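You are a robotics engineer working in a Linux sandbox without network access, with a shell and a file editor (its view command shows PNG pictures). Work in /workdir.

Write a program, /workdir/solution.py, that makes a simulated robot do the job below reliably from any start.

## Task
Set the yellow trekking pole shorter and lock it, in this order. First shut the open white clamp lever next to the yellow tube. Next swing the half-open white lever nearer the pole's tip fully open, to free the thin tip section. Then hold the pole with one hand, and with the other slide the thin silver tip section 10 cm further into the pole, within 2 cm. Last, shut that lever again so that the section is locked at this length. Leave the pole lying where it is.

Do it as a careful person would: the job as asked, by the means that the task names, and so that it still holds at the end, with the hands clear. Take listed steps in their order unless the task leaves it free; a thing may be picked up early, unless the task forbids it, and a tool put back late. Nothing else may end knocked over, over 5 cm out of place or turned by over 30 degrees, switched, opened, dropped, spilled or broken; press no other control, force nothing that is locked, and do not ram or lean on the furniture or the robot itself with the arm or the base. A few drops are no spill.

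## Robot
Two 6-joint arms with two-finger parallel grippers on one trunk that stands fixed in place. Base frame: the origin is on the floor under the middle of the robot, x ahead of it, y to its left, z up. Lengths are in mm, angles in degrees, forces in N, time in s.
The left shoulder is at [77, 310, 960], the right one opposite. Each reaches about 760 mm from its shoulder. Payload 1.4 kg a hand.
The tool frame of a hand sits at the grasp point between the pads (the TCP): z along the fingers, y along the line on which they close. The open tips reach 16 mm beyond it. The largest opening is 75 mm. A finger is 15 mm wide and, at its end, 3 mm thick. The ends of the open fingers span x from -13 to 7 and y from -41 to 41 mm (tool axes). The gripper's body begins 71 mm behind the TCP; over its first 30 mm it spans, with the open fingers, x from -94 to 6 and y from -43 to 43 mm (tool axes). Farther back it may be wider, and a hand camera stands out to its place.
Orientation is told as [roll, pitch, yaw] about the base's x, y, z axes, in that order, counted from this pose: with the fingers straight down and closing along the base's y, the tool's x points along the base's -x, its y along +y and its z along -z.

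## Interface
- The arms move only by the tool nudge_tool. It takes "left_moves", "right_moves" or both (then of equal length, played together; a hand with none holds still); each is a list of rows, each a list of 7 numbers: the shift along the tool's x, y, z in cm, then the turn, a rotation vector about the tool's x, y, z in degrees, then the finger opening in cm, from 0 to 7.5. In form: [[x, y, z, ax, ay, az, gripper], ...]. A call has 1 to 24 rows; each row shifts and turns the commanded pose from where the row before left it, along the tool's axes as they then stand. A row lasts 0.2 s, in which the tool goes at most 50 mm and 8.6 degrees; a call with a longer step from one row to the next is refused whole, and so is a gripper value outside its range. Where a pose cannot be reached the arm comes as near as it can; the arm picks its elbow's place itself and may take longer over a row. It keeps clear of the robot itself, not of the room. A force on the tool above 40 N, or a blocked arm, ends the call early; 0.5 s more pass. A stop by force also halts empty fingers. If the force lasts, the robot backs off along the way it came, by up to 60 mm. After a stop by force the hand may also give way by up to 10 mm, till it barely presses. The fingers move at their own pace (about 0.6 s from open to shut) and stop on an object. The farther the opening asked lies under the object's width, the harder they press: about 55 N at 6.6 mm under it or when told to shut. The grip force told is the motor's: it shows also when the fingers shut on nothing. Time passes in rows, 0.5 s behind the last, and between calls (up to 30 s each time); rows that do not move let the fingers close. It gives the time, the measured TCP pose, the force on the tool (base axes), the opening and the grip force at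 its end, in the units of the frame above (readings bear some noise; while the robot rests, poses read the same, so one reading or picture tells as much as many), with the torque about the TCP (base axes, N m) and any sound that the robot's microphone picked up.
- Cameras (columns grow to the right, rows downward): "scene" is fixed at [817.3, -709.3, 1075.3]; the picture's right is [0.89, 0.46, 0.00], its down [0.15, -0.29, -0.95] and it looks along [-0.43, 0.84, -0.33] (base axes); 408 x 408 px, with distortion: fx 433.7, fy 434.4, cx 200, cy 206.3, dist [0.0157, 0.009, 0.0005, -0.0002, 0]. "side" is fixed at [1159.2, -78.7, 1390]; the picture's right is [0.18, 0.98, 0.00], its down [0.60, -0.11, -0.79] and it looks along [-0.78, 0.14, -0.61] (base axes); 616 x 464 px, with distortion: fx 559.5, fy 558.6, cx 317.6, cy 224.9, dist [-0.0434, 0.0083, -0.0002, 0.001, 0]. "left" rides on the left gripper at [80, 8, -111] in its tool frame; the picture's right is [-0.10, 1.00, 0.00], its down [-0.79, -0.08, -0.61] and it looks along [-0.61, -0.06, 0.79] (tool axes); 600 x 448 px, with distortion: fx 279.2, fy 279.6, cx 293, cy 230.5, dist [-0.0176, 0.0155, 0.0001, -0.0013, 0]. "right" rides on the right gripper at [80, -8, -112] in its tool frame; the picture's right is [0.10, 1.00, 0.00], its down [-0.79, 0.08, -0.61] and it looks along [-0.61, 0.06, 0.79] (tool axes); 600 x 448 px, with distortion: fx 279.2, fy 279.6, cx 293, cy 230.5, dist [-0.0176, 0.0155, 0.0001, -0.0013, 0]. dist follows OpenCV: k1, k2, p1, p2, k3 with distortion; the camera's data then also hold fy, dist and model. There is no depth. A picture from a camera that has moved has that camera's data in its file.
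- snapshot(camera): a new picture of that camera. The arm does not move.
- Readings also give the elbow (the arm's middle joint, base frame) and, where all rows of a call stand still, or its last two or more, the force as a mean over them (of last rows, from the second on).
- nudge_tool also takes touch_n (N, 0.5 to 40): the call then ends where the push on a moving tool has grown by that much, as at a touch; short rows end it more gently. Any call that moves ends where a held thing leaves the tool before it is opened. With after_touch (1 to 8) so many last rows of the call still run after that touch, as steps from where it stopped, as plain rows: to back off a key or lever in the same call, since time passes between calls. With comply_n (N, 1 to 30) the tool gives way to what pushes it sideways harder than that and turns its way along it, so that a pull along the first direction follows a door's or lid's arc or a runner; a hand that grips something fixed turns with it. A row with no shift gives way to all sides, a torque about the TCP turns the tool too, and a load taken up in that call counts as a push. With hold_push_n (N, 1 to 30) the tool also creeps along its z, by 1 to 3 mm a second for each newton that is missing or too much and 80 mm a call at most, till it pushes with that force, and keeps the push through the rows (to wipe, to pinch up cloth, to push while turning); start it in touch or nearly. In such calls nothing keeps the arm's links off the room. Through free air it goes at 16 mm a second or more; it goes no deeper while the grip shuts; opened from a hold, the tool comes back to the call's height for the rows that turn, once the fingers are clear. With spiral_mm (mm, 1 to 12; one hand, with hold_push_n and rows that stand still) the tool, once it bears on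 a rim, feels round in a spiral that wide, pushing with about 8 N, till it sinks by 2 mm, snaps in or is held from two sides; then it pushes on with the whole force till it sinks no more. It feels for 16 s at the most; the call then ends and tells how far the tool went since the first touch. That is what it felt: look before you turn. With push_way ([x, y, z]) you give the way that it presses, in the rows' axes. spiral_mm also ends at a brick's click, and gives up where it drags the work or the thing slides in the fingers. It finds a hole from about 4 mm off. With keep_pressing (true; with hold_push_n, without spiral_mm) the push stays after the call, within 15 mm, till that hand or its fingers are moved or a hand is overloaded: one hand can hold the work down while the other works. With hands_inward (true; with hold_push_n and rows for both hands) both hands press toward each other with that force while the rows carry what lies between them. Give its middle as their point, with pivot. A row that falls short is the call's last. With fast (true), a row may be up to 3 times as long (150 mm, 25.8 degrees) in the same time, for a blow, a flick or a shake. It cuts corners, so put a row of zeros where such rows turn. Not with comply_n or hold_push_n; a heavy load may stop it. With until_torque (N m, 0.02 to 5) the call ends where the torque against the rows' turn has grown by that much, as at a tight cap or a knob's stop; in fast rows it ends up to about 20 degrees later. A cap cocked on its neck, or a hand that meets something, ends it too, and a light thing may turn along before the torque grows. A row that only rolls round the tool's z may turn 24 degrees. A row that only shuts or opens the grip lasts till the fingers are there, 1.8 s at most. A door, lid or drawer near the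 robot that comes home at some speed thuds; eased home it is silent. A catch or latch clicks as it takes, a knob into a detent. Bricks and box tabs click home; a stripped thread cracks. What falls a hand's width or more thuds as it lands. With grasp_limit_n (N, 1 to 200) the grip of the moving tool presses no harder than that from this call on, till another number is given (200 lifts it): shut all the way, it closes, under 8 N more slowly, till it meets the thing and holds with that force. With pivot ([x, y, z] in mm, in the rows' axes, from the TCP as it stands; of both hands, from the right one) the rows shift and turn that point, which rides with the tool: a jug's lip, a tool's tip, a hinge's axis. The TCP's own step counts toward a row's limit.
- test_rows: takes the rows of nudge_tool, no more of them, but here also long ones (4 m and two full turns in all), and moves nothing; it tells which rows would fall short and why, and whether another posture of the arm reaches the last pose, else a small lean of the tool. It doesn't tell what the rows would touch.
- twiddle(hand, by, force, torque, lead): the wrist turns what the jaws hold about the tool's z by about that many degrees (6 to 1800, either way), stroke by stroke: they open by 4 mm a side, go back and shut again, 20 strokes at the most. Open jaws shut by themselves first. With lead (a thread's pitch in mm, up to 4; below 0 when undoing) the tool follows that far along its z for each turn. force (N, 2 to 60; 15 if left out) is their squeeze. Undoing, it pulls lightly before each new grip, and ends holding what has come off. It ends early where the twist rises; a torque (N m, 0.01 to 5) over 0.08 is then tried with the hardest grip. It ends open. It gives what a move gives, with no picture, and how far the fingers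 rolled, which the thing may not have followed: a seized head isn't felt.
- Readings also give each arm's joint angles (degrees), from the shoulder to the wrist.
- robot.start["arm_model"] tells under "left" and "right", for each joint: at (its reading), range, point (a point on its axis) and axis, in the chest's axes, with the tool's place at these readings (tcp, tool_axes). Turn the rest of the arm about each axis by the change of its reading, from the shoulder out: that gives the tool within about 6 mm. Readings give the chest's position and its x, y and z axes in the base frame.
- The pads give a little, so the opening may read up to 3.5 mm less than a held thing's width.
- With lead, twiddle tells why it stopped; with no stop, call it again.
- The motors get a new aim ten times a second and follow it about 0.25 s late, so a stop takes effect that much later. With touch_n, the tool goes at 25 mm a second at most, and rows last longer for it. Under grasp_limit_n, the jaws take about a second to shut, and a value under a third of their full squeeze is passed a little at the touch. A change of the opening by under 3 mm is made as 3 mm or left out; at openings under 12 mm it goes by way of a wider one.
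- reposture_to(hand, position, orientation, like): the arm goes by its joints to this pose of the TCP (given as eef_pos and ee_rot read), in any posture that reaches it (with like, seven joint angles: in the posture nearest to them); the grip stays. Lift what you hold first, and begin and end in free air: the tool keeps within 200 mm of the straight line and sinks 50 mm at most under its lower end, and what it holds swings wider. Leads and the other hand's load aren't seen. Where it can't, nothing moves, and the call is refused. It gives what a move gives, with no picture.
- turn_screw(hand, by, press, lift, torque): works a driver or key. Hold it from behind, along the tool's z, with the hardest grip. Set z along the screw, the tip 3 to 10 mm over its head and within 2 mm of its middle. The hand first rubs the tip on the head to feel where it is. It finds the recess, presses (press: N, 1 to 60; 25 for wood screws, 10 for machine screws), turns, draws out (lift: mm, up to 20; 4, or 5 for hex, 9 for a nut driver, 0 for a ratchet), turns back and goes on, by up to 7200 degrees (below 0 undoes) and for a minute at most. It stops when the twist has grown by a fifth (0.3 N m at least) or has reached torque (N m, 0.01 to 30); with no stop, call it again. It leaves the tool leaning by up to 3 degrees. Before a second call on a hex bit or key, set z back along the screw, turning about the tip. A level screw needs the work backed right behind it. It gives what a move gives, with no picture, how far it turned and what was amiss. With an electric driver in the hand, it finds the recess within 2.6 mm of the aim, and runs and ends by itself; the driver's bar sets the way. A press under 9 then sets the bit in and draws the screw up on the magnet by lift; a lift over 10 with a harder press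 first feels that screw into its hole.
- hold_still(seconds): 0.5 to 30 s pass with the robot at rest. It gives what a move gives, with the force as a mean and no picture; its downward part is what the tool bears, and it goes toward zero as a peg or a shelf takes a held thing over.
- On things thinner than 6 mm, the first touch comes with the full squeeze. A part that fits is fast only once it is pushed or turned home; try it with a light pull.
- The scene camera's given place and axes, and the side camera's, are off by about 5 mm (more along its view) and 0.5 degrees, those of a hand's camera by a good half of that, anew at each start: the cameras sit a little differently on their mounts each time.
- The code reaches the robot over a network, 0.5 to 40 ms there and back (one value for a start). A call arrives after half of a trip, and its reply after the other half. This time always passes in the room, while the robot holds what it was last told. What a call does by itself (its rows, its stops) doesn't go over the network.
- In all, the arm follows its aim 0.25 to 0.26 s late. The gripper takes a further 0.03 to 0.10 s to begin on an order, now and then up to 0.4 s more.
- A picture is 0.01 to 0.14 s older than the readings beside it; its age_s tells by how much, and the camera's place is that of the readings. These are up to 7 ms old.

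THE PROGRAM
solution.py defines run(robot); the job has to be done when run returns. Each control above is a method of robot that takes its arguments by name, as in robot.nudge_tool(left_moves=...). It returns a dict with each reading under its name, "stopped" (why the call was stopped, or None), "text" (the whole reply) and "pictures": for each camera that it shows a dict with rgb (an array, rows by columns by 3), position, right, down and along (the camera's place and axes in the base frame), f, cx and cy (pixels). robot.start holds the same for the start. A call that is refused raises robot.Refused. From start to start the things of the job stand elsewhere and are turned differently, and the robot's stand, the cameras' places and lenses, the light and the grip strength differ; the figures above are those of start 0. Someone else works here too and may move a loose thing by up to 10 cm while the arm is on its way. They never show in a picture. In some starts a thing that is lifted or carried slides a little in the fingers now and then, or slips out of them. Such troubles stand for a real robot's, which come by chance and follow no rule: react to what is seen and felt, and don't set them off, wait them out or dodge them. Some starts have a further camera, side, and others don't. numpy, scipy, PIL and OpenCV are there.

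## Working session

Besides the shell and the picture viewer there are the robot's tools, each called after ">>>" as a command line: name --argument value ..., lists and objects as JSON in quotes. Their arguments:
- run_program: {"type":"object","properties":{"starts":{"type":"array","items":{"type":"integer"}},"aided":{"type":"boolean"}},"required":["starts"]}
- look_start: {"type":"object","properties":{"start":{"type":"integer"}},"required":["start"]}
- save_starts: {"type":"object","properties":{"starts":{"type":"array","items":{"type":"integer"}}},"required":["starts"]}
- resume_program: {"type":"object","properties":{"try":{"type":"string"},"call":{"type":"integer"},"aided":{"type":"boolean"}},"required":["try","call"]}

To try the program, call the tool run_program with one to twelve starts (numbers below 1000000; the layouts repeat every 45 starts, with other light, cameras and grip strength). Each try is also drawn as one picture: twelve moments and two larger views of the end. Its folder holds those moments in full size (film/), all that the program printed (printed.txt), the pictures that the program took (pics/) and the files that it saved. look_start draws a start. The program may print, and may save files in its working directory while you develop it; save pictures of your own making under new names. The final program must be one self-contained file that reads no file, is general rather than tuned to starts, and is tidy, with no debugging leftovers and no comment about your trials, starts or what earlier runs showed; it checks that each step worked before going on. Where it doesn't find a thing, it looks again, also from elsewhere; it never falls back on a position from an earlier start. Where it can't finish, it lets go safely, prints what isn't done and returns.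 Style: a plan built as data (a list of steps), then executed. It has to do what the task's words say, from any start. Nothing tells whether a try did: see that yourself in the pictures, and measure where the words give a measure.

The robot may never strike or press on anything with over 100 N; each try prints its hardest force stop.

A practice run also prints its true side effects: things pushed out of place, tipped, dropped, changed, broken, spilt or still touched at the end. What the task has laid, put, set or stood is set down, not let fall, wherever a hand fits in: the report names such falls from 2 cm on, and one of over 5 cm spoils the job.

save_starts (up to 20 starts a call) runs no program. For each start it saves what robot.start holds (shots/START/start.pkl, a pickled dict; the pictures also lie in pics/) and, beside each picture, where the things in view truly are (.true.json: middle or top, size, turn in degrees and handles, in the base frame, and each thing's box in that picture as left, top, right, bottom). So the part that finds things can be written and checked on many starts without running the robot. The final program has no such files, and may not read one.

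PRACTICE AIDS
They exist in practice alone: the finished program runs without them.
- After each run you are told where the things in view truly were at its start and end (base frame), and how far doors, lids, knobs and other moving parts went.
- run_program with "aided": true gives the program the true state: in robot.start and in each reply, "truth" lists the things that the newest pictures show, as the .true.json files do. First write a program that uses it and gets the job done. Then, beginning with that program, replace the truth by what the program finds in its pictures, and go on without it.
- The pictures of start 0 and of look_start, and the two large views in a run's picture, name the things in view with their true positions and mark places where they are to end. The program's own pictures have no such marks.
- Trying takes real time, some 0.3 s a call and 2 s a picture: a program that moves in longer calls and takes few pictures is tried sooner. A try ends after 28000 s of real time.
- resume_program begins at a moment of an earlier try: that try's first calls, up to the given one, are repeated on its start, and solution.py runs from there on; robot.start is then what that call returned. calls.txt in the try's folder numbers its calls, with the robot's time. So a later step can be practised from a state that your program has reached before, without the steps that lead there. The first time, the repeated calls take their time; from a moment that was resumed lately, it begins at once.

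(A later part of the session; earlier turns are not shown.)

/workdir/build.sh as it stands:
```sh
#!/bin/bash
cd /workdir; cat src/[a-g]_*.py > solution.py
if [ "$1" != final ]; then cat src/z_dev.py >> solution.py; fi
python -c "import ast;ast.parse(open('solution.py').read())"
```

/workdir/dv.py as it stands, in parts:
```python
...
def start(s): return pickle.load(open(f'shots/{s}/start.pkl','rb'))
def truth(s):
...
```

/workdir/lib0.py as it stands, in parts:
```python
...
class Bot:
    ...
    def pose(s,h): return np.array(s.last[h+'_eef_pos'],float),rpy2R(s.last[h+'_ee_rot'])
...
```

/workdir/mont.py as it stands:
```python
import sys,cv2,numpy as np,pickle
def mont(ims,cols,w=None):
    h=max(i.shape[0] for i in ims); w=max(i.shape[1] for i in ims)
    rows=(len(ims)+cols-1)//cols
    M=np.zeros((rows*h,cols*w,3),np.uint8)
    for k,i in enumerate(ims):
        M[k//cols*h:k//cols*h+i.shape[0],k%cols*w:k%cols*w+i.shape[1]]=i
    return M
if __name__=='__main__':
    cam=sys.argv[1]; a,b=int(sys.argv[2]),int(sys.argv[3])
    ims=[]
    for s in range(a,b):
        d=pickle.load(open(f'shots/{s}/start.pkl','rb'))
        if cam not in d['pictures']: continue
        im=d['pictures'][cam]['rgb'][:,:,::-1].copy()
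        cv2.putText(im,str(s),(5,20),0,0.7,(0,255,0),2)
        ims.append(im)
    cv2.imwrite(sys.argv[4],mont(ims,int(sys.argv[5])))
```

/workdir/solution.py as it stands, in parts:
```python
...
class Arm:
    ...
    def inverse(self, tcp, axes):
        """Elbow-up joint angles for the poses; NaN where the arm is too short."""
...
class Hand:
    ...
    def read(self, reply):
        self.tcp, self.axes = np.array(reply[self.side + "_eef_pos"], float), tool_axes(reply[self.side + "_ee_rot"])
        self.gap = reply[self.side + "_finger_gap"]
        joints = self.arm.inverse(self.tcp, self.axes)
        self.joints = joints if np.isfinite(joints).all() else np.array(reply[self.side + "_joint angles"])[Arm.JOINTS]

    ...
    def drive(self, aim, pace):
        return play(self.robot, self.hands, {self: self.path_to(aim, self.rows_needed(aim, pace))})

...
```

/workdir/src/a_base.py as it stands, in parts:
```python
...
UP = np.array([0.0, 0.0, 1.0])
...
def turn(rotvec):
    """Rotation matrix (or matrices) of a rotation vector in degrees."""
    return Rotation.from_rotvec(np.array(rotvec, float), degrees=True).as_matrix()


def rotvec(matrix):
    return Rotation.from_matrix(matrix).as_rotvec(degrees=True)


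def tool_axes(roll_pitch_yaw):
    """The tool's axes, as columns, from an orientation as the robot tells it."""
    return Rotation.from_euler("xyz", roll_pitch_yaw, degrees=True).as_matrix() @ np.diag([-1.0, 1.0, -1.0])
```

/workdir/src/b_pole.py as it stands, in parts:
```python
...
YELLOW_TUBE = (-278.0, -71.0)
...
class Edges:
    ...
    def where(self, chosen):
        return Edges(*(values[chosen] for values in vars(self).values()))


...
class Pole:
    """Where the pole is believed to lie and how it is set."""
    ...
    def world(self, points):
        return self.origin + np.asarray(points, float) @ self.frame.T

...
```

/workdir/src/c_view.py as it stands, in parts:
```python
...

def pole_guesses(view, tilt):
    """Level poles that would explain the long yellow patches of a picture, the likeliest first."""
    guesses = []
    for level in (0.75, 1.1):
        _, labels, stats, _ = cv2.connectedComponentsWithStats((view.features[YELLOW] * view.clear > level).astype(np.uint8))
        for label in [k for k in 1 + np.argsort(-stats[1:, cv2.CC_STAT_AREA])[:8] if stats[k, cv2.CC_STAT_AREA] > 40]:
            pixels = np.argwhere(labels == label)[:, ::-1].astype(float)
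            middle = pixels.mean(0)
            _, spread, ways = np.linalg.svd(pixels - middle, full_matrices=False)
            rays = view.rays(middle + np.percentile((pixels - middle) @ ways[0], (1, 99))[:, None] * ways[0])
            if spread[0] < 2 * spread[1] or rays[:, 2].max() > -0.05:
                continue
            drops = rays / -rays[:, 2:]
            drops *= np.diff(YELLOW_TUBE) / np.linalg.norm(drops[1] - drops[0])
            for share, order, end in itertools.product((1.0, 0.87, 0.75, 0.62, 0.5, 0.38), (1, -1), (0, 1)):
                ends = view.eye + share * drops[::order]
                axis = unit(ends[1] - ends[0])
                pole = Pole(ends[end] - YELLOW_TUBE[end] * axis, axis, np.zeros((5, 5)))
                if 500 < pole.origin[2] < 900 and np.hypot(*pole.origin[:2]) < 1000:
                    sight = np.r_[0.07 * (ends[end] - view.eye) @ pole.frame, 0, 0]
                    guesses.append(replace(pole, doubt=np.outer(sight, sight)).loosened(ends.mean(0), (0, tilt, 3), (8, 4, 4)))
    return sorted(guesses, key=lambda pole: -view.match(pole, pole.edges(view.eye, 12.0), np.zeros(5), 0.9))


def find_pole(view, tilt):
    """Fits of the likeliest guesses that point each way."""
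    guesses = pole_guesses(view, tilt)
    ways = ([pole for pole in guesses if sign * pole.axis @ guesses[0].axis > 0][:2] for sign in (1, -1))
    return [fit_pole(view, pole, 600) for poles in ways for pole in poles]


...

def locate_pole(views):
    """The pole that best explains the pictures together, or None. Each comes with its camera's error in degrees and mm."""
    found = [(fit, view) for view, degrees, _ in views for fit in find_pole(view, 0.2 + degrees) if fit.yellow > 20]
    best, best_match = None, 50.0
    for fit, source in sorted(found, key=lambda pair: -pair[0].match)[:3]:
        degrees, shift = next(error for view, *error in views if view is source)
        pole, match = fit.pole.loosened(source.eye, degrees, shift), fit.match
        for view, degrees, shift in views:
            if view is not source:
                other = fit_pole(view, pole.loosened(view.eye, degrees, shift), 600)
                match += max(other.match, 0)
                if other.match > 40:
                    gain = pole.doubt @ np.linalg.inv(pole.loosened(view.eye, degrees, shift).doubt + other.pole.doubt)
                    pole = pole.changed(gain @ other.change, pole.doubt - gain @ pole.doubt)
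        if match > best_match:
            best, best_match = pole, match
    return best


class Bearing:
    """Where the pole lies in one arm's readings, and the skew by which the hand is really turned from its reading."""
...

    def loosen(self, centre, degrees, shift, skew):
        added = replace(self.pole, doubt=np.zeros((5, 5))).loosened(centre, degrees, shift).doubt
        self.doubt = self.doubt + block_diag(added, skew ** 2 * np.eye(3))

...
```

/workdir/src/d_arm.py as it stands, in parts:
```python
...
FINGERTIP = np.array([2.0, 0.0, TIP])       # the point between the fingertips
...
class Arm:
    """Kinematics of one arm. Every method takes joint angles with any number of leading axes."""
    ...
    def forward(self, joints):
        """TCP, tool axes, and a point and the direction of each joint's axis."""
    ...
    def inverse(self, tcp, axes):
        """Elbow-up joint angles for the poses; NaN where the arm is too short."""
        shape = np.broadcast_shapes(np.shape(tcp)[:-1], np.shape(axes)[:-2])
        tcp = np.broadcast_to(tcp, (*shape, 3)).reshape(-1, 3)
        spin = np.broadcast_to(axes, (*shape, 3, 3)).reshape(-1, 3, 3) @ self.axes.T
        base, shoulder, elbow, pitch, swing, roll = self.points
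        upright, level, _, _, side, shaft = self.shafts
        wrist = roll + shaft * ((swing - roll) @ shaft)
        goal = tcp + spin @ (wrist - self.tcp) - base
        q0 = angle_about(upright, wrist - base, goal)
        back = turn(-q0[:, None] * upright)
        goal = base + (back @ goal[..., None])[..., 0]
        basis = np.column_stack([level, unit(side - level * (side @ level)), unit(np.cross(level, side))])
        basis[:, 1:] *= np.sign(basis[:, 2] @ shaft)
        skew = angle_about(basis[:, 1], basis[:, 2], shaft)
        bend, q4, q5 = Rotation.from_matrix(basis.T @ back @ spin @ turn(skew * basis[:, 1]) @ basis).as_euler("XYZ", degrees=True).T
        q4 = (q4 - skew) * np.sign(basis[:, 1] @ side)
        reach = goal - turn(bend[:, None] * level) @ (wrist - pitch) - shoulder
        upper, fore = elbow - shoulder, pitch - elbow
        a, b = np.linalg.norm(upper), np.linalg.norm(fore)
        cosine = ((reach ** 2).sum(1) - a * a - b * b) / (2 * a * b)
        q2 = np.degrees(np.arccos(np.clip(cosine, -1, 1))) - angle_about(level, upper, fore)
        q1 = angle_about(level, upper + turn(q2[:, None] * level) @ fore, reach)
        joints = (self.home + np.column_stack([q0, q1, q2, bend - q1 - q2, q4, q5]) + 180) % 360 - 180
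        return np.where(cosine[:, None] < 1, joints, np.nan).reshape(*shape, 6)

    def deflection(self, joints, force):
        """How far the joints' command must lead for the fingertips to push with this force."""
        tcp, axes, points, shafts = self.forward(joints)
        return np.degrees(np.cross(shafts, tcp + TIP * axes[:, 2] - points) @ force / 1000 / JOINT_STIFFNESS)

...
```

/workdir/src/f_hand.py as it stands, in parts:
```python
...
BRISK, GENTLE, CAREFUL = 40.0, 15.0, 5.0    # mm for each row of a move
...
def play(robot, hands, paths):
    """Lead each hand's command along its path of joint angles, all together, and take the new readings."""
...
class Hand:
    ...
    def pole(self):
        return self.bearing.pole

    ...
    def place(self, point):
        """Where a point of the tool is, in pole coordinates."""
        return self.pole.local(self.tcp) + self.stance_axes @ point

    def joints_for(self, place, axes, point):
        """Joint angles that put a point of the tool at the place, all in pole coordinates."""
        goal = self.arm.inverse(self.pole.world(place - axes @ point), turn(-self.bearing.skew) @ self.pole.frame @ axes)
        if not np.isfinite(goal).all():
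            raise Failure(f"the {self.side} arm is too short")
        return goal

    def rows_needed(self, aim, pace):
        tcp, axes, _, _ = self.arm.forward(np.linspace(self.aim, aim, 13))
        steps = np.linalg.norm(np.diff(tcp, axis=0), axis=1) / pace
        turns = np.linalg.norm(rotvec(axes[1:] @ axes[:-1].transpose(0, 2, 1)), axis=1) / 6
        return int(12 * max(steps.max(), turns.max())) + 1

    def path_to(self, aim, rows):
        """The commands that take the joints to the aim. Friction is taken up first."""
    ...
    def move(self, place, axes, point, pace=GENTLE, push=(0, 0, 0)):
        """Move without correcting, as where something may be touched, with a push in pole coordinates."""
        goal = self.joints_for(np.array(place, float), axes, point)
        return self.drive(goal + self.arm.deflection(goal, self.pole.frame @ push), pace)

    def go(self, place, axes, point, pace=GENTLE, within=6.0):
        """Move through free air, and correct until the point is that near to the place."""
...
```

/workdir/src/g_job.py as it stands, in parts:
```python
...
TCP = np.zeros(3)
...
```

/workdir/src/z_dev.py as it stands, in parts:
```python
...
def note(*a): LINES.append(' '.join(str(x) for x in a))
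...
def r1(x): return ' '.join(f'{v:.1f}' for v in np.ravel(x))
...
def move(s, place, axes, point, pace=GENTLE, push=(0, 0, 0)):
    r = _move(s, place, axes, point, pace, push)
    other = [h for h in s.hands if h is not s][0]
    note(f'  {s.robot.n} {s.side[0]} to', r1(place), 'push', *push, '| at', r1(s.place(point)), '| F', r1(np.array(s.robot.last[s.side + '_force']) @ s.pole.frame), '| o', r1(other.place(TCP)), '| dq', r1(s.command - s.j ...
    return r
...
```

```bash
cd /workdir && cat > src/x_blocked.py <<'EOF'

def trial(job, hand, pos, lean, heading, table):
    axes = turn([0,0,heading]) @ turn([0,-lean,0]) @ tool_axes([0,0,0]) 
    if job.spin: axes = axes @ turn([0,0,job.spin])
    hand.bearing = Bearing(Pole(np.array([0.,0,0]), np.array([1.,0,0]), np.eye(5)))
    hand.opening = 6.0
    p = np.array([*pos, table])
    hand.go(p + 70*UP, axes, FINGERTIP, BRISK)
    hand.go(p + 22*UP, axes, FINGERTIP)
    hand.move(p - 12*UP, axes, FINGERTIP, CAREFUL)
    at = hand.place(FINGERTIP)
    note('TRIAL', pos, lean, heading, job.spin)
    for f in range(2, 40, 2):
        goal = hand.joints_for(at, axes, FINGERTIP)
        aim = goal + hand.arm.deflection(goal, -f*UP)
        path = hand.path_to(aim, hand.rows_needed(aim, CAREFUL)); before = hand.joints
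        ok = play(hand.robot, hand.hands, {hand: path})
        tcp, ax, _, _ = hand.arm.forward(path[-1])
        note('  F', f, 'ok', ok, 'rows', len(path), 'dq', r1(path[-1] - (hand.joints if ok else before)), 'dpos', r1(np.linalg.norm(tcp - hand.tcp)), 'drot', r1(np.linalg.norm(rotvec(ax @ hand.axes.T))), 'F', r1(hand.robot.last[hand.side+'_force']), 'slip', r1(hand.place(FINGERTIP) - at), hand.robot.last['stopped'])
        if not ok: break
    hand.move(at + 20*UP, axes, FINGERTIP)
    hand.go(p + 90*UP, axes, FINGERTIP)

def test(job):
    hand = job.hands[0]
    for job.spin, pos, lean, heading in [(0,(420,60),0,0),(0,(420,60),30,0),(0,(420,60),-20,0),(90,(420,60),30,0),(0,(620,120),30,0),(0,(620,120),55,0)]:
        try: trial(job, hand, pos, lean, heading, 706.0)
        except Failure as e: note('fail', e)
PLAN = [('t', test, ())]
EOF
python - <<'EOF'
from dv import *
for s in (0,10,14,19,21,41,11):
    o,a=truth(s); print(s,o.round(),a.round(2))
EOF
```

```text
0 [490.  61. 722.] [ 0.12 -0.99 -0.01]
10 [393.   4. 722.] [-0.23 -0.97 -0.01]
14 [383.   8. 722.] [-0.13 -0.99 -0.01]
19 [339. -88. 722.] [ 0.09 -1.   -0.01]
21 [ 392. -136.  722.] [-0.16 -0.99 -0.01]
41 [358. 110. 722.] [ 0.17 -0.99 -0.01]
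11 [487. -54. 722.] [-0.01 -1.   -0.01]
```

View /workdir/runs/013_start3/film.png

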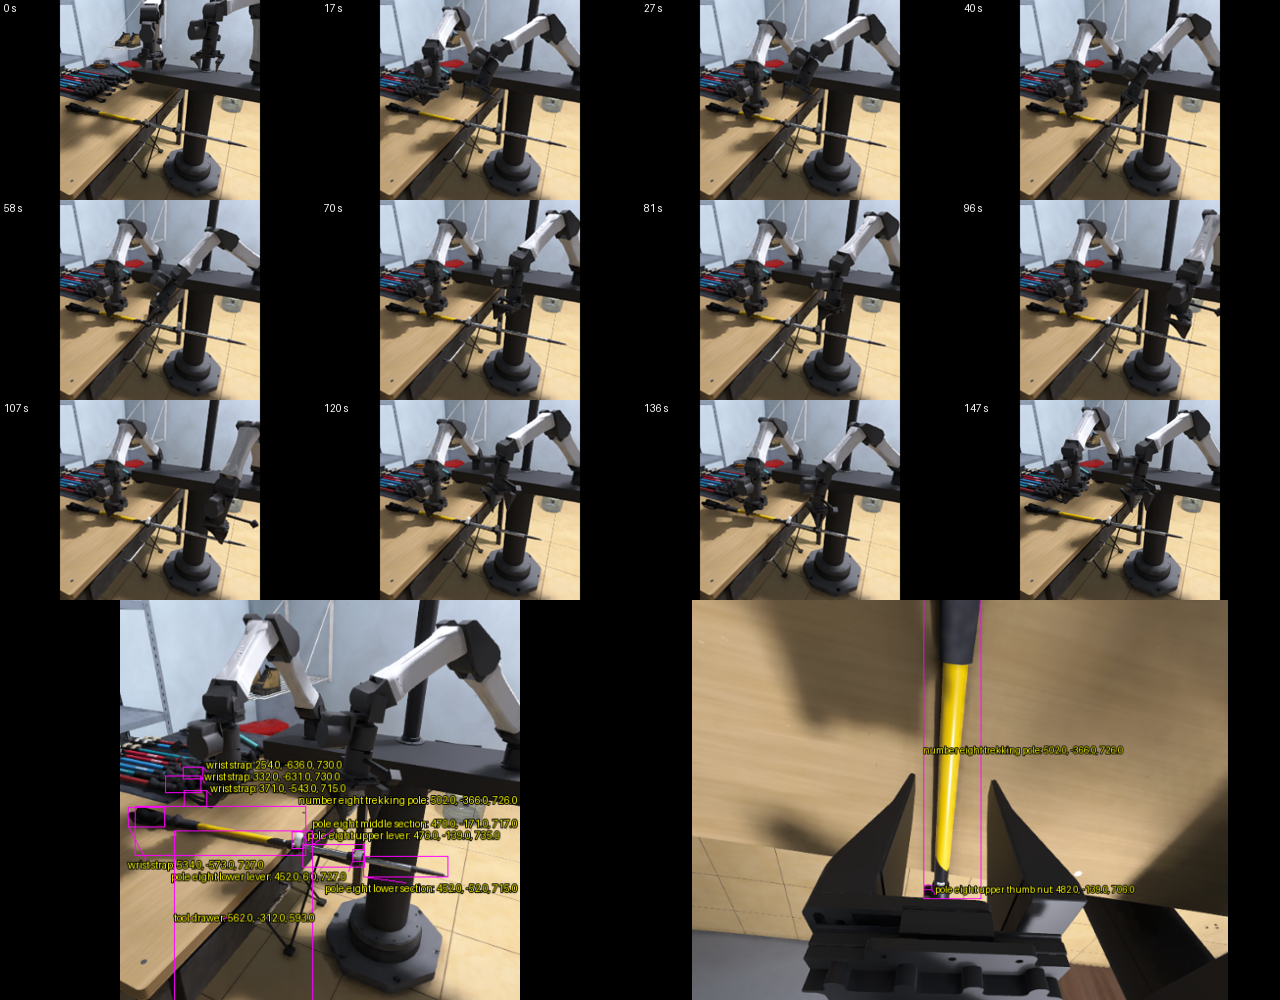

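```bash
cd /workdir && python - <<'EOF'
from dv import *
ims=[]
for s in (19,41,21):
    d=start(s); ims.append(cv2.resize(d['pictures']['scene']['rgb'][:,:,::-1],(450,450)))
cv2.imwrite('v/m1.png',np.hstack(ims))
EOF
```

```text
(no output)
```

View /workdir/v/m1.png

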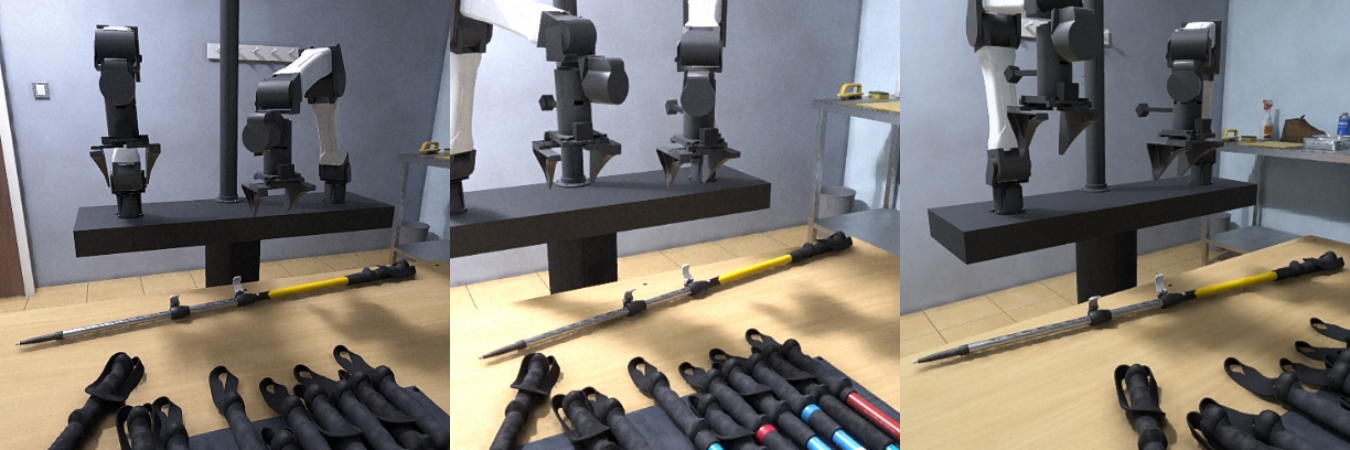

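```bash
cd /workdir && sed -i 's/(0,(620,120),30,0),(0,(620,120),55,0)/(0,(440,-130),30,-50),(0,(440,-130),55,-50)/' src/x_blocked.py && python - <<'EOF'
import re
s=open('/workdir/src/x_blocked.py').read()
s=s.replace("    hand = job.hands[0]\n","    hand = job.hands[0]\n    r = job.hands[1]; r.drive(r.arm.inverse(np.array([300.,-480,980]), tool_axes([0,0,0])), BRISK)\n")
open('/workdir/src/x_blocked.py','w').write(s)
EOF
./build.sh && cat src/x_blocked.py >> solution.py
```

```text
(no output)
```

>>> run_program --starts '[19]' --aided true

```text
start 19: the program ran to its end; ended at 4 s after 2 calls; force stops 0; side effects: none; picture: runs/014_start19/film.png
truly, at the start (base frame, mm): pole eight upper lever middle [318.0, -91.0, 742.0], turned to 110.0 degrees (shut 0.0, open 110.0); pole eight lower lever middle [339.0, -237.0, 742.0], turned to 60.0 degrees (shut 0.0, open 110.0); number eight trekking pole middle [314.0, 138.0, 729.0], turned -85.0 degrees; pole eight lower section middle [355.0, -274.0, 721.0], slid to 200.0 (shut 0.0, open 330.0); pole eight middle section middle [335.0, -59.0, 722.0], slid to 100.0 (shut 0.0, open 340.0); pole eight lower thumb nut middle [335.0, -236.0, 711.0], turned to 360.0 degrees (shut 0.0, open 540.0); wrist strap middle [593.0, 21.0, 715.0]; wrist strap middle [614.0, -62.0, 716.0]; tool drawer middle [362.0, 212.0, 593.0], slid to 0.0 (shut 0.0, open 300.0); wrist strap middle [532.0, -360.0, 724.0]; wrist strap middle [298.0, 347.0, 727.0]; spares drawer middle [362.0, -325.0, 593.0], slid to 0.0 (shut 0.0, open 300.0); wrist strap middle [587.0, -204.0, 715.0]; wrist strap middle [626.0, -136.0, 716.0]; wrist strap middle [681.0, -18.0, 730.0]
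truly, at the end (base frame, mm): pole eight upper lever middle [318.0, -91.0, 742.0], turned to 110.0 degrees (shut 0.0, open 110.0); pole eight lower lever middle [339.0, -237.0, 742.0], turned to 60.0 degrees (shut 0.0, open 110.0); number eight trekking pole middle [314.0, 138.0, 729.0], turned -85.0 degrees; pole eight lower section middle [355.0, -274.0, 721.0], slid to 200.0 (shut 0.0, open 330.0); pole eight middle section middle [335.0, -59.0, 722.0], slid to 100.0 (shut 0.0, open 340.0); wrist strap middle [593.0, 21.0, 715.0]; pole eight upper thumb nut middle [322.0, -90.0, 712.0], turned to 360.0 degrees (shut 0.0, open 540.0); wrist strap middle [614.0, -62.0, 716.0]; tool drawer middle [362.0, 212.0, 593.0], slid to 0.0 (shut 0.0, open 300.0); wrist strap middle [681.0, -18.0, 730.0]; wrist strap middle [626.0, -136.0, 716.0]; wrist strap middle [298.0, 347.0, 727.0]; wrist strap middle [686.0, -95.0, 730.0]; wrist strap middle [587.0, -204.0, 715.0]; pole eight lower thumb nut middle [335.0, -236.0, 711.0], turned to 360.0 degrees (shut 0.0, open 540.0); wrist strap middle [532.0, -360.0, 724.0]
truly, parts that move: pole eight upper lever turns from 0 (shut) to 110 (open) degrees: 110 at the start, 110 to 110 on the way, 110 at the end; pole eight lower lever turns from 0 (shut) to 110 (open) degrees: 60 at the start, 60 to 60 on the way, 60 at the end; pole eight lower section slides from 0 (shut) to 330 (open) mm: 200 at the start, 200 to 200 on the way, 200 at the end; pole eight middle section slides from 0 (shut) to 340 (open) mm: 100 at the start, 100 to 100 on the way, 100 at the end; pole eight lower thumb nut turns from 0 (shut) to 540 (open) degrees: 360 at the start, 360 to 360 on the way, 360 at the end; tool drawer slides from 0 (shut) to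 300 (open) mm: 0 at the start, 0 to 0 on the way, 0 at the end; spares drawer slides from 0 (shut) to 300 (open) mm: 0 at the start, 0 to 0 on the way, 0 at the end; pole eight upper thumb nut turns from 0 (shut) to 540 (open) degrees: 360 at the start, 360 to 360 on the way, 360 at the end
ole
    return self.bearing.pole
           ^^^^^^^^^^^^^^^^^
AttributeError: 'NoneType' object has no attribute 'pole'
```

```bash
cd /workdir && grep -E "TRIAL|  F |fail|Error" runs/014_start19/log.txt | grep -v " to " | cut -c1-150 | awk '/TRIAL/{print;next} {if (NR%2==0 || /False/) print}'
```

```text
(no output)
```

```bash
cd /workdir && sed -i 's/^    r = job.hands\[1\]; /    r = job.hands[1]; r.bearing = Bearing(Pole(np.array([0.,0,0]), np.array([1.,0,0]), np.eye(5))); /' src/x_blocked.py && sed -i "s/r1(other.place(TCP))/r1(other.place(TCP) if other.bearing else 0)/" src/z_dev.py && ./build.sh && cat src/x_blocked.py >> solution.py
```

```text
(no output)
```

>>> run_program --starts '[19]' --aided true

```text
start 19: the program ran to its end; ended at 128 s after 102 calls; force stops 1, the hardest at 40 N; side effects: none; picture: runs/015_start19/film.png
truly, at the start (base frame, mm): pole eight upper lever middle [318.0, -91.0, 742.0], turned to 110.0 degrees (shut 0.0, open 110.0); pole eight lower lever middle [339.0, -237.0, 742.0], turned to 60.0 degrees (shut 0.0, open 110.0); number eight trekking pole middle [314.0, 138.0, 729.0], turned -85.0 degrees; pole eight lower section middle [355.0, -274.0, 721.0], slid to 200.0 (shut 0.0, open 330.0); pole eight middle section middle [335.0, -59.0, 722.0], slid to 100.0 (shut 0.0, open 340.0); pole eight lower thumb nut middle [335.0, -236.0, 711.0], turned to 360.0 degrees (shut 0.0, open 540.0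); wrist strap middle [593.0, 21.0, 715.0]; wrist strap middle [614.0, -62.0, 716.0]; tool drawer middle [362.0, 212.0, 593.0], slid to 0.0 (shut 0.0, open 300.0); wrist strap middle [532.0, -360.0, 724.0]; wrist strap middle [298.0, 347.0, 727.0]; spares drawer middle [362.0, -325.0, 593.0], slid to 0.0 (shut 0.0, open 300.0); wrist strap middle [587.0, -204.0, 715.0]; wrist strap middle [626.0, -136.0, 716.0]; wrist strap middle [681.0, -18.0, 730.0]
truly, at the end (base frame, mm): pole eight upper lever middle [318.0, -91.0, 742.0], turned to 110.0 degrees (shut 0.0, open 110.0); pole eight lower lever middle [339.0, -237.0, 742.0], turned to 60.0 degrees (shut 0.0, open 110.0); number eight trekking pole middle [314.0, 138.0, 729.0], turned -85.0 degrees; pole eight lower section middle [355.0, -274.0, 721.0], slid to 200.0 (shut 0.0, open 330.0); pole eight middle section middle [335.0, -59.0, 722.0], slid to 100.0 (shut 0.0, open 340.0); pole eight upper thumb nut middle [321.0, -90.0, 712.0], turned to 360.0 degrees (shut 0.0, open 540.0); pole eight lower thumb nut middle [335.0, -236.0, 711.0], turned to 360.0 degrees (shut 0.0, open 540.0); wrist strap middle [587.0, -204.0, 715.0]; wrist strap middle [614.0, -62.0, 716.0]; wrist strap middle [626.0, -136.0, 716.0]; wrist strap middle [593.0, 21.0, 715.0]; wrist strap middle [686.0, -95.0, 730.0]; wrist strap middle [681.0, -18.0, 730.0]; wrist strap middle [624.0, -295.0, 716.0]; wrist strap middle [532.0, -360.0, 724.0]; spares drawer middle [362.0, -325.0, 593.0], slid to 0.0 (shut 0.0, open 300.0)
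truly, parts that move: pole eight upper lever turns from 0 (shut) to 110 (open) degrees: 110 at the start, 110 to 110 on the way, 110 at the end; pole eight lower lever turns from 0 (shut) to 110 (open) degrees: 60 at the start, 60 to 60 on the way, 60 at the end; pole eight lower section slides from 0 (shut) to 330 (open) mm: 200 at the start, 200 to 200 on the way, 200 at the end; pole eight middle section slides from 0 (shut) to 340 (open) mm: 100 at the start, 100 to 100 on the way, 100 at the end; pole eight lower thumb nut turns from 0 (shut) to 540 (open) degrees: 360 at the start, 360 to 360 on the way, 360 at the end; tool drawer slides from 0 (shut) to 300 (open) mm: 0 at the start, 0 to 0 on the way, 0 at the end; spares drawer slides from 0 (shut) to 300 (open) mm: 0 at the start, 0 to 0 on the way, 0 at the end; pole eight upper thumb nut turns from 0 (shut) to 540 (open) degrees: 360 at the start, 360 to 360 on the way, 360 at the end
```

```bash
cd /workdir && grep -E "TRIAL|  F |fail|Error" runs/015_start19/log.txt | grep -v " to " | cut -c1-150 | awk '/TRIAL/{print;next} {if (NR%2==0 || /False/) print}'
```

```text
TRIAL (420, 60) 0 0 0
  F 2 ok True rows 2 dq -0.1 0.5 0.1 0.1 0.1 0.1 dpos 5.3 drot 0.8 F 5.6 -2.9 1.0 slip 0.1 0.5 1.4 None
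  F 6 ok True rows 2 dq -0.1 2.6 0.8 -1.3 0.6 0.1 dpos 24.7 drot 2.1 F -5.5 2.8 8.3 slip -0.2 0.7 -0.3 None
  F 10 ok True rows 2 dq -0.1 3.8 1.2 -2.0 1.0 -0.0 dpos 35.8 drot 3.1 F -2.3 0.1 11.7 slip -0.1 1.0 -1.2 None
  F 14 ok True rows 2 dq -0.1 4.7 2.0 -3.1 1.4 0.1 dpos 47.1 drot 3.9 F 2.1 -1.7 15.2 slip -0.0 0.9 -2.0 None
  F 18 ok True rows 2 dq -0.1 5.8 2.4 -3.7 2.0 0.0 dpos 57.8 drot 4.9 F -2.5 1.7 18.8 slip -0.1 1.3 -3.2 None
  F 22 ok True rows 2 dq -0.2 7.0 2.5 -4.1 2.5 -0.0 dpos 68.9 drot 6.0 F 0.1 -0.6 22.6 slip -0.9 0.6 -4.2 None
  F 26 ok True rows 2 dq -0.1 7.9 3.5 -5.3 2.9 -0.1 dpos 79.8 drot 6.7 F 2.1 -1.9 25.6 slip -0.8 1.3 -5.1 None
  F 30 ok True rows 2 dq -0.1 8.9 3.7 -6.2 3.5 0.0 dpos 89.5 drot 7.4 F 2.4 -1.9 29.7 slip -2.3 2.5 -6.7 None
  F 34 ok True rows 2 dq -0.1 9.8 3.7 -6.4 4.0 0.0 dpos 96.3 drot 8.1 F 2.7 -2.3 31.6 slip -4.4 4.0 -11.1 None
  F 38 ok False rows 2 dq -0.1 10.8 4.4 -7.5 4.4 -0.1 dpos 117.8 drot 9.1 F -1.8 0.0 6.0 slip -7.2 1.9 0.3 stopped in row 2 (left hand): the arm was b
TRIAL (420, 60) 30 0 0
  F 2 ok True rows 3 dq -0.4 -1.6 -0.2 3.3 -1.5 0.2 dpos 9.9 drot 2.0 F -1.7 0.3 1.4 slip 0.0 0.2 2.1 None
  F 6 ok True rows 3 dq -0.3 0.4 1.3 4.4 -1.7 0.2 dpos 31.9 drot 6.2 F -2.8 1.5 9.6 slip -1.2 0.2 -0.1 None
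  F 10 ok True rows 3 dq -0.3 1.4 2.0 6.0 -2.2 -0.0 dpos 51.4 drot 9.7 F -0.4 -1.1 12.7 slip -2.2 -0.1 -1.0 None
  F 14 ok True rows 3 dq -0.3 2.5 2.8 7.2 -2.7 -0.1 dpos 69.9 drot 12.8 F -1.2 0.6 15.8 slip -3.7 0.6 -2.3 None
  F 18 ok True rows 3 dq -0.3 3.4 3.6 8.7 -3.3 0.0 dpos 88.8 drot 16.0 F -0.8 -1.2 19.9 slip -4.6 0.8 -3.6 None
  F 22 ok True rows 3 dq -0.3 4.4 4.2 10.0 -3.7 -0.0 dpos 105.2 drot 19.0 F -1.5 -0.1 23.3 slip -7.4 2.0 -5.9 None
  F 26 ok True rows 2 dq -0.3 5.1 5.2 11.2 -4.2 -0.1 dpos 122.7 drot 22.0 F 1.0 -2.4 25.8 slip -8.8 2.3 -8.6 None
  F 30 ok True rows 2 dq -0.3 6.1 5.4 13.6 -4.7 -0.1 dpos 139.2 drot 25.5 F 2.4 -2.8 28.5 slip -10.6 3.1 -11.4 None
  F 34 ok True rows 2 dq -0.2 6.9 6.6 14.5 -5.0 -0.2 dpos 157.3 drot 28.5 F -1.3 0.8 30.7 slip -11.5 2.9 -12.7 None
  F 36 ok False rows 2 dq -0.2 7.5 7.0 15.3 -5.3 -0.2 dpos 181.1 drot 32.9 F -2.9 2.6 6.9 slip -1.1 -0.9 0.7 stopped in row 2 (left hand): the arm was
fail the left arm is too short
TRIAL (420, 60) 30 0 90
  F 2 ok True rows 3 dq -0.5 -1.6 0.4 -0.7 -0.2 -0.3 dpos 11.7 drot 1.8 F 1.8 -4.4 0.0 slip -0.2 -0.5 1.6 None
  F 6 ok True rows 3 dq -0.5 0.6 1.0 0.7 -1.8 0.4 dpos 16.3 drot 2.8 F -0.1 -1.7 6.9 slip -1.3 -0.8 -0.7 None
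  F 10 ok True rows 3 dq -0.5 1.7 1.3 2.5 -3.8 0.8 dpos 35.0 drot 6.5 F 1.7 -2.5 10.3 slip -2.2 -1.0 -1.9 None
  F 14 ok True rows 3 dq -0.5 2.7 1.9 3.6 -5.5 1.3 dpos 53.6 drot 9.7 F 0.8 -1.4 14.3 slip -3.4 -1.0 -3.0 None
  F 18 ok True rows 2 dq -0.6 3.9 2.2 5.2 -7.4 1.7 dpos 71.5 drot 13.1 F 1.8 -2.9 16.1 slip -4.9 -0.7 -4.5 None
  F 22 ok True rows 2 dq -0.6 4.9 2.6 6.5 -9.2 2.2 dpos 88.4 drot 16.4 F 1.5 -1.5 20.1 slip -7.0 0.4 -6.4 None
  F 26 ok True rows 2 dq -0.6 5.9 3.3 7.6 -11.1 2.6 dpos 106.7 drot 19.7 F 1.4 -2.7 23.7 slip -7.9 0.1 -7.9 None
  F 30 ok True rows 2 dq -0.7 6.5 3.9 9.0 -12.8 3.0 dpos 122.2 drot 22.9 F 1.5 -2.3 25.5 slip -10.1 0.8 -11.7 None
  F 34 ok True rows 2 dq -0.6 7.5 4.4 10.4 -14.5 3.4 dpos 139.5 drot 26.2 F 1.3 -0.9 29.5 slip -11.5 0.7 -13.7 None
  F 38 ok True rows 2 dq -0.7 8.6 5.0 12.0 -16.2 3.9 dpos 157.4 drot 29.8 F 1.3 -0.6 32.9 slip -12.2 0.1 -15.1 None
TRIAL (440, -130) 30 -50 0
  F 2 ok True rows 4 dq 0.0 -0.7 0.1 0.9 1.4 -0.7 dpos 6.6 drot 1.6 F -3.7 4.9 4.2 slip -0.9 -0.3 1.8 None
  F 6 ok True rows 3 dq 0.0 1.8 1.3 2.7 1.6 -0.5 dpos 37.4 drot 6.0 F 0.5 1.4 9.1 slip -1.7 -0.1 -0.5 None
  F 10 ok True rows 3 dq -0.1 3.1 2.3 4.7 1.6 -0.6 dpos 65.3 drot 10.2 F 0.1 0.0 12.6 slip -2.7 -0.3 -2.2 None
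  F 14 ok True rows 3 dq -0.2 4.5 3.4 6.2 1.5 -0.6 dpos 92.0 drot 14.2 F 2.0 -1.5 15.4 slip -4.5 0.7 -3.7 None
  F 18 ok False rows 3 dq -0.2 6.3 3.7 9.0 1.6 -0.5 dpos 128.5 drot 20.5 F -1.3 1.6 1.3 slip 1.0 -2.4 2.8 stopped in row 3 (left hand): the arm was bl
TRIAL (440, -130) 55 -50 0
  F 2 ok True rows 5 dq -0.1 1.2 0.6 2.1 -0.0 -0.2 dpos 25.3 drot 3.9 F -0.2 -0.2 2.7 slip -0.3 -0.6 -1.4 None
  F 6 ok True rows 5 dq -0.1 2.5 1.5 7.3 0.2 -0.3 dpos 68.5 drot 11.4 F 0.3 -0.3 7.1 slip -1.8 -0.0 -3.8 None
  F 10 ok False rows 5 dq -0.2 4.1 2.7 11.0 0.2 -0.4 dpos 117.4 drot 19.6 F -0.8 1.0 1.3 slip 1.9 -3.3 2.8 stopped in row 5 (left hand): the arm was b
```

```bash
cd /workdir && grep -E -B2 -A1 "!!" runs/015_start19/log.txt | cut -c1-170; python - <<'EOF'
t=[float(l.split()[1]) for l in open('/workdir/runs/015_start19/calls.txt')]
print([(i+2,round(b-a,1)) for i,(a,b) in enumerate(zip(t,t[1:]))])
EOF
```

```text
  F 34 ok True rows 2 dq -0.1 9.8 3.7 -6.4 4.0 0.0 dpos 96.3 drot 8.1 F 2.7 -2.3 31.6 slip -4.4 4.0 -11.1 None
  F 36 ok True rows 2 dq -0.1 10.2 4.2 -7.0 4.2 -0.1 dpos 101.8 drot 8.5 F 0.3 -0.5 32.9 slip -4.7 3.7 -11.7 None
  !! 23 stopped in row 2 (left hand): the arm was blocked (hand on something outside); the commanded pose is now the measured one clock: 25.4 left_eef_pos: [414.6, 62.5, 
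  F 38 ok False rows 2 dq -0.1 10.8 4.4 -7.5 4.4 -0.1 dpos 117.8 drot 9.1 F -1.8 0.0 6.0 slip -7.2 1.9 0.3 stopped in row 2 (left hand): the arm was blocked (hand on some
--
  F 32 ok True rows 2 dq -0.3 6.5 6.0 14.1 -5.0 -0.1 dpos 148.2 drot 27.0 F 3.0 -3.3 29.6 slip -11.0 3.2 -12.2 None
  F 34 ok True rows 2 dq -0.2 6.9 6.6 14.5 -5.0 -0.2 dpos 157.3 drot 28.5 F -1.3 0.8 30.7 slip -11.5 2.9 -12.7 None
  !! 48 stopped in row 2 (left hand): the arm was blocked (hand on something outside); the commanded pose is now the measured one clock: 55.0 left_eef_pos: [415.4, 58.4, 
  F 36 ok False rows 2 dq -0.2 7.5 7.0 15.3 -5.3 -0.2 dpos 181.1 drot 32.9 F -2.9 2.6 6.9 slip -1.1 -0.9 0.7 stopped in row 2 (left hand): the arm was blocked (hand on so
--
  F 14 ok True rows 3 dq -0.2 4.5 3.4 6.2 1.5 -0.6 dpos 92.0 drot 14.2 F 2.0 -1.5 15.4 slip -4.5 0.7 -3.7 None
  F 16 ok True rows 3 dq -0.2 5.5 3.2 7.9 1.6 -0.5 dpos 105.4 drot 16.7 F 2.7 -3.2 15.6 slip -4.9 0.7 -4.5 None
  !! 87 stopped in row 3 (left hand): the arm was blocked (hand on something outside); the commanded pose is now the measured one clock: 107.0 left_eef_pos: [434.5, -127.
  F 18 ok False rows 3 dq -0.2 6.3 3.7 9.0 1.6 -0.5 dpos 128.5 drot 20.5 F -1.3 1.6 1.3 slip 1.0 -2.4 2.8 stopped in row 3 (left hand): the arm was blocked (hand on somet
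--
  92 l to 440.0 -130.0 728.0 push 0 0 0 | at 439.8 -129.6 734.6 | F -3.9 4.6 4.6 | o 298.6 -481.0 978.7 | dq -0.4 0.7 -1.0 -1.4 -0.2 0.1
  93 l to 440.0 -130.0 728.0 push 0 0 0 | at 441.6 -131.7 731.7 | F -2.6 3.0 4.1 | o 298.6 -480.9 978.7 | dq -0.3 1.0 -0.7 -0.9 -0.1 0.3
  !! 94 stopped in row 8 (left hand): the force on the tool passed its limit at 40 N (the readings are from after the stop); the commanded pose is now the measured one cl
  94 l to 440.0 -130.0 694.0 push 0 0 0 | at 445.5 -135.2 724.4 | F -0.9 0.0 0.5 | o 298.6 -480.9 978.7 | dq 0.0 0.0 0.0 0.0 0.0 0.0
--
  F 6 ok True rows 5 dq -0.1 2.5 1.5 7.3 0.2 -0.3 dpos 68.5 drot 11.4 F 0.3 -0.3 7.1 slip -1.8 -0.0 -3.8 None
  F 8 ok True rows 5 dq -0.2 3.3 2.2 8.9 0.2 -0.4 dpos 88.1 drot 14.4 F -0.3 -0.5 9.0 slip -2.7 0.0 -4.8 None
  !! 99 stopped in row 5 (left hand): the arm was blocked (hand on something outside); the commanded pose is now the measured one clock: 124.5 left_eef_pos: [439.5, -129.
  F 10 ok False rows 5 dq -0.2 4.1 2.7 11.0 0.2 -0.4 dpos 117.4 drot 19.6 F -0.8 1.0 1.3 slip 1.9 -3.3 2.8 stopped in row 5 (left hand): the arm was blocked (hand on some
[(2, 1.8), (3, 1.4), (4, 2.1), (5, 1.0), (6, 0.9), (7, 1.0), (8, 1.0), (9, 0.9), (10, 1.0), (11, 0.9), (12, 1.0), (13, 0.9), (14, 0.9), (15, 1.0), (16, 0.9), (17, 1.0), (18, 0.9), (19, 1.0), (20, 0.9), (21, 0.9), (22, 1.0), (23, 1.2), (24, 1.0), (25, 1.5), (26, 1.0), (27, 1.7), (28, 0.8), (29, 1.3), (30, 2.1), (31, 1.2), (32, 1.1), (33, 1.2), (34, 1.1), (35, 1.1), (36, 1.2), (37, 1.1), (38, 1.2), (39, 1.1), (40, 1.4), (41, 1.1), (42, 1.2), (43, 0.9), (44, 0.9), (45, 1.0), (46, 0.9), (47, 1.0), (48, 1.5), (49, 0.9), (50, 1.6), (51, 0.9), (52, 3.7), (53, 1.4), (54, 1.9), (55, 1.2), (56, 1.1), (57, 1.1), (58, 1.2), (59, 1.1), (60, 1.2), (61, 1.1), (62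, 1.2), (63, 0.9), (64, 0.9), (65, 1.0), (66, 0.9), (67, 1.0), (68, 0.9), (69, 1.0), (70, 0.9), (71, 0.9), (72, 1.0), (73, 0.9), (74, 3.4), (75, 1.5), (76, 2.5), (77, 1.3), (78, 2.2), (79, 1.4), (80, 1.3), (81, 1.2), (82, 1.1), (83, 1.2), (84, 1.1), (85, 1.1), (86, 1.2), (87, 1.6), (88, 1.0), (89, 1.5), (90, 1.0), (91, 1.5), (92, 1.4), (93, 0.7), (94, 2.1), (95, 1.6), (96, 1.6), (97, 1.5), (98, 1.6), (99, 2.0), (100, 0.9), (101, 1.4), (102, 0.7)]
```

```bash
cd /workdir && python - <<'EOF'
from dv import *
fs=sorted(glob.glob('runs/013_start1/film/*.png'))
ims=[cv2.imread(f) for f in (fs[5],fs[10],fs[11])]
print([i.shape for i in ims])
ps=sorted(glob.glob('runs/013_start1/pics/*.png')); print(ps[-3:])
ims=[cv2.resize(i,(600,600)) for i in ims[:2]]
p=[cv2.imread(x) for x in ps[-2:]]
cv2.imwrite('v/m1.png',np.vstack([np.hstack(ims),np.hstack(p)]))
EOF
```

```text
[(400, 640, 3), (400, 640, 3), (400, 640, 3)]
['runs/013_start1/pics/088_left.png', 'runs/013_start1/pics/092_left.png', 'runs/013_start1/pics/113_left.png']
```

View /workdir/v/m1.png

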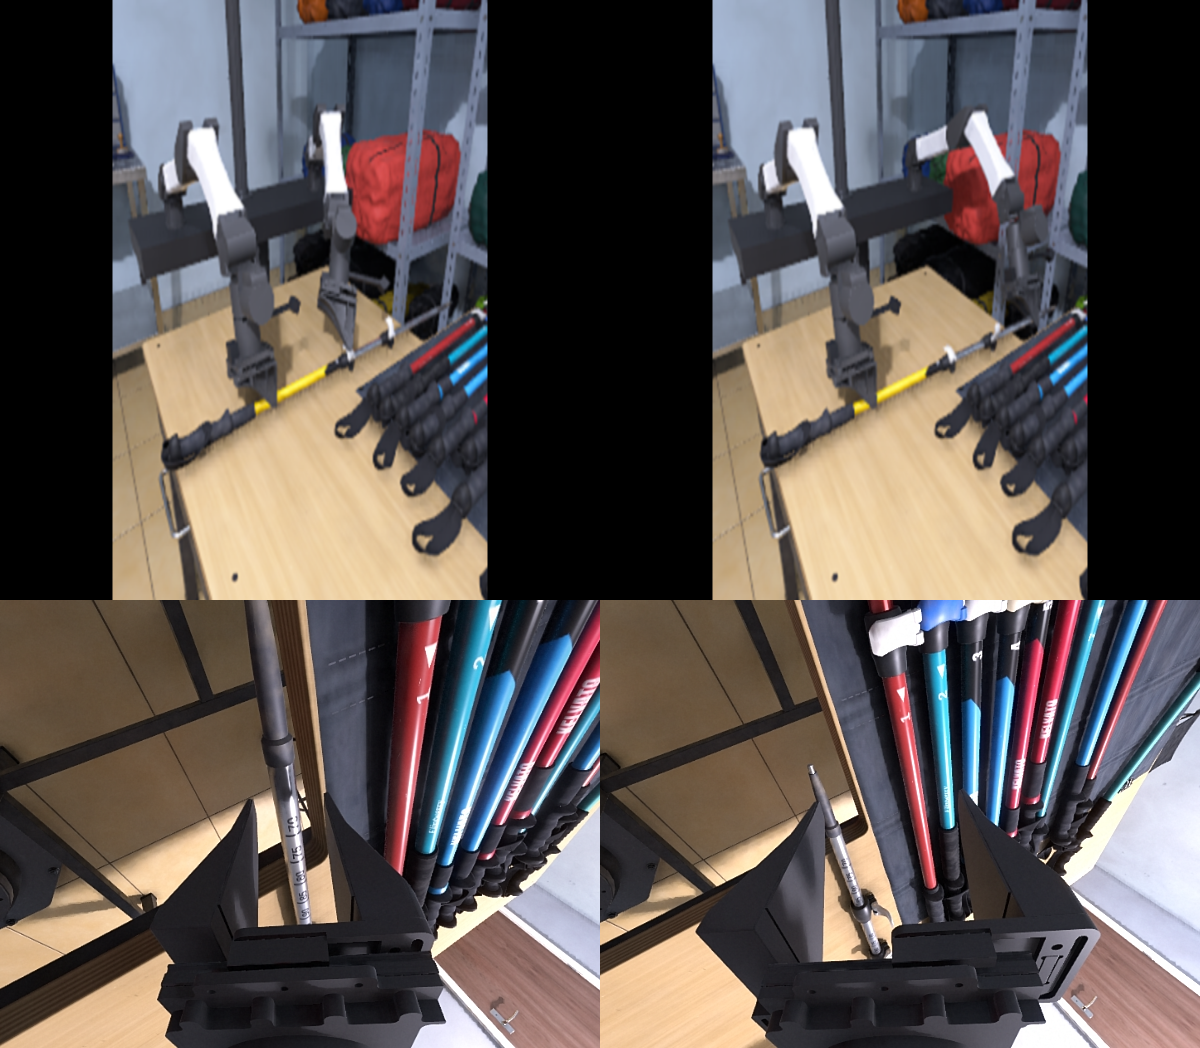

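```bash
cd /workdir && cp -r src src_v1 && rm src/x_blocked.py && python - <<'EOF'
import re
def sub(f, a, b, n=1):
    s=open(f).read(); assert s.count(a)>=1, (f,a); open(f,'w').write(s.replace(a,b) if n==0 else s.replace(a,b,n))
f='src/d_arm.py'
sub(f,'"""Elbow-up joint angles for the poses; NaN where the arm is too short."""','"""Elbow-up joint angles for the poses; where the arm is too short, it is stretched towards them."""')
sub(f,'''        joints = (self.home + np.column_stack([q0, q1, q2, bend - q1 - q2, q4, q5]) + 180) % 360 - 180
        return np.where(cosine[:, None] < 1, joints, np.nan).reshape(*shape, 6)
''','''        joints = (self.home + np.column_stack([q0, q1, q2, bend - q1 - q2, q4, q5]) + 180) % 360 - 180
        return joints.reshape(*shape, 6)

    def room(self, joints):
        """How far each joint is from its limits; the elbow counts as at its limit when it is nearly straight."""
        return np.minimum(joints - self.limits[:, 0] - (0, 0, 22, 0, 0, 0), self.limits[:, 1] - joints)
''')
f='src/c_view.py'
sub(f,'def pole_guesses(view, tilt):\n    """Level poles that would explain','def pole_guesses(view, setting, tilt):\n    """Level poles with this setting that would explain')
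sub(f,'pole = Pole(ends[end] - YELLOW_TUBE[end] * axis, axis, np.zeros((5, 5)))','pole = Pole(ends[end] - YELLOW_TUBE[end] * axis, axis, np.zeros((5, 5)), **setting)')
sub(f,'def find_pole(view, tilt):','def find_pole(view, setting, tilt):')
sub(f,'guesses = pole_guesses(view, tilt)','guesses = pole_guesses(view, setting, tilt)')
sub(f,'def locate_pole(views):','def locate_pole(views, setting):')
sub(f,'find_pole(view, 0.2 + degrees)','find_pole(view, setting, 0.2 + degrees)')
sub(f,'''    def loosen(self, centre, degrees, shift, skew):''','''    def pose(self, place, axes, point):
        """The TCP and tool axes, as read, that put a point of the tool at the place, given in pole coordinates."""
        return self.pole.world(place - axes @ point), turn(-self.skew) @ self.pole.frame @ axes

    def loosen(self, centre, degrees, shift, skew):''')
EOF
python - <<'EOF'
import sys; sys.path.insert(0,'/workdir')
from dv import *
for f in ('a_base','b_pole','c_view','d_arm'): exec(open(f'/workdir/src/{f}.py').read())
d=start(0); A=Arm(d['arm_model']['left'],np.array(d['chest position']),np.array(d['chest axes']))
print(A.limits)
for x in (500,560,600,620,640,660,700): print(x, A.inverse(np.array([x,310,760.]),tool_axes([0,0,0])).round(1))
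for x in (600,700,740,760,780,800): print(x, A.inverse(np.array([x,310,760.]),turn([0,-40,0])@tool_axes([0,0,0])).round(1))
EOF
```

```text
[[-148.  173.]
 [ -88.  118.]
 [   2.  175.]
 [ -88.   88.]
 [   2.  178.]
 [-118.  118.]]
500 [-1.2 60.2 64.8 55.1 90.  -1.2]
560 [-1.  85.6 13.8 80.6 90.  -1.1]
600 [-1.  85.9 13.8 80.3 90.  -1. ]
620 [-0.9 86.1 13.8 80.2 90.  -1. ]
640 [-0.9 86.2 13.8 80.  90.  -0.9]
660 [-0.9 86.3 13.8 79.9 90.  -0.9]
700 [-0.8 86.5 13.8 79.7 90.  -0.9]
600 [-1.2 50.  92.3 -2.3 89.2 -1. ]
700 [-1.  74.3 42.9 22.7 89.3 -0.8]
740 [-0.9 88.7 13.8 37.5 89.4 -0.7]
760 [-0.9 88.7 13.8 37.5 89.4 -0.7]
780 [-0.9 88.8 13.8 37.5 89.4 -0.7]
800 [-0.8 88.8 13.8 37.4 89.4 -0.7]
```

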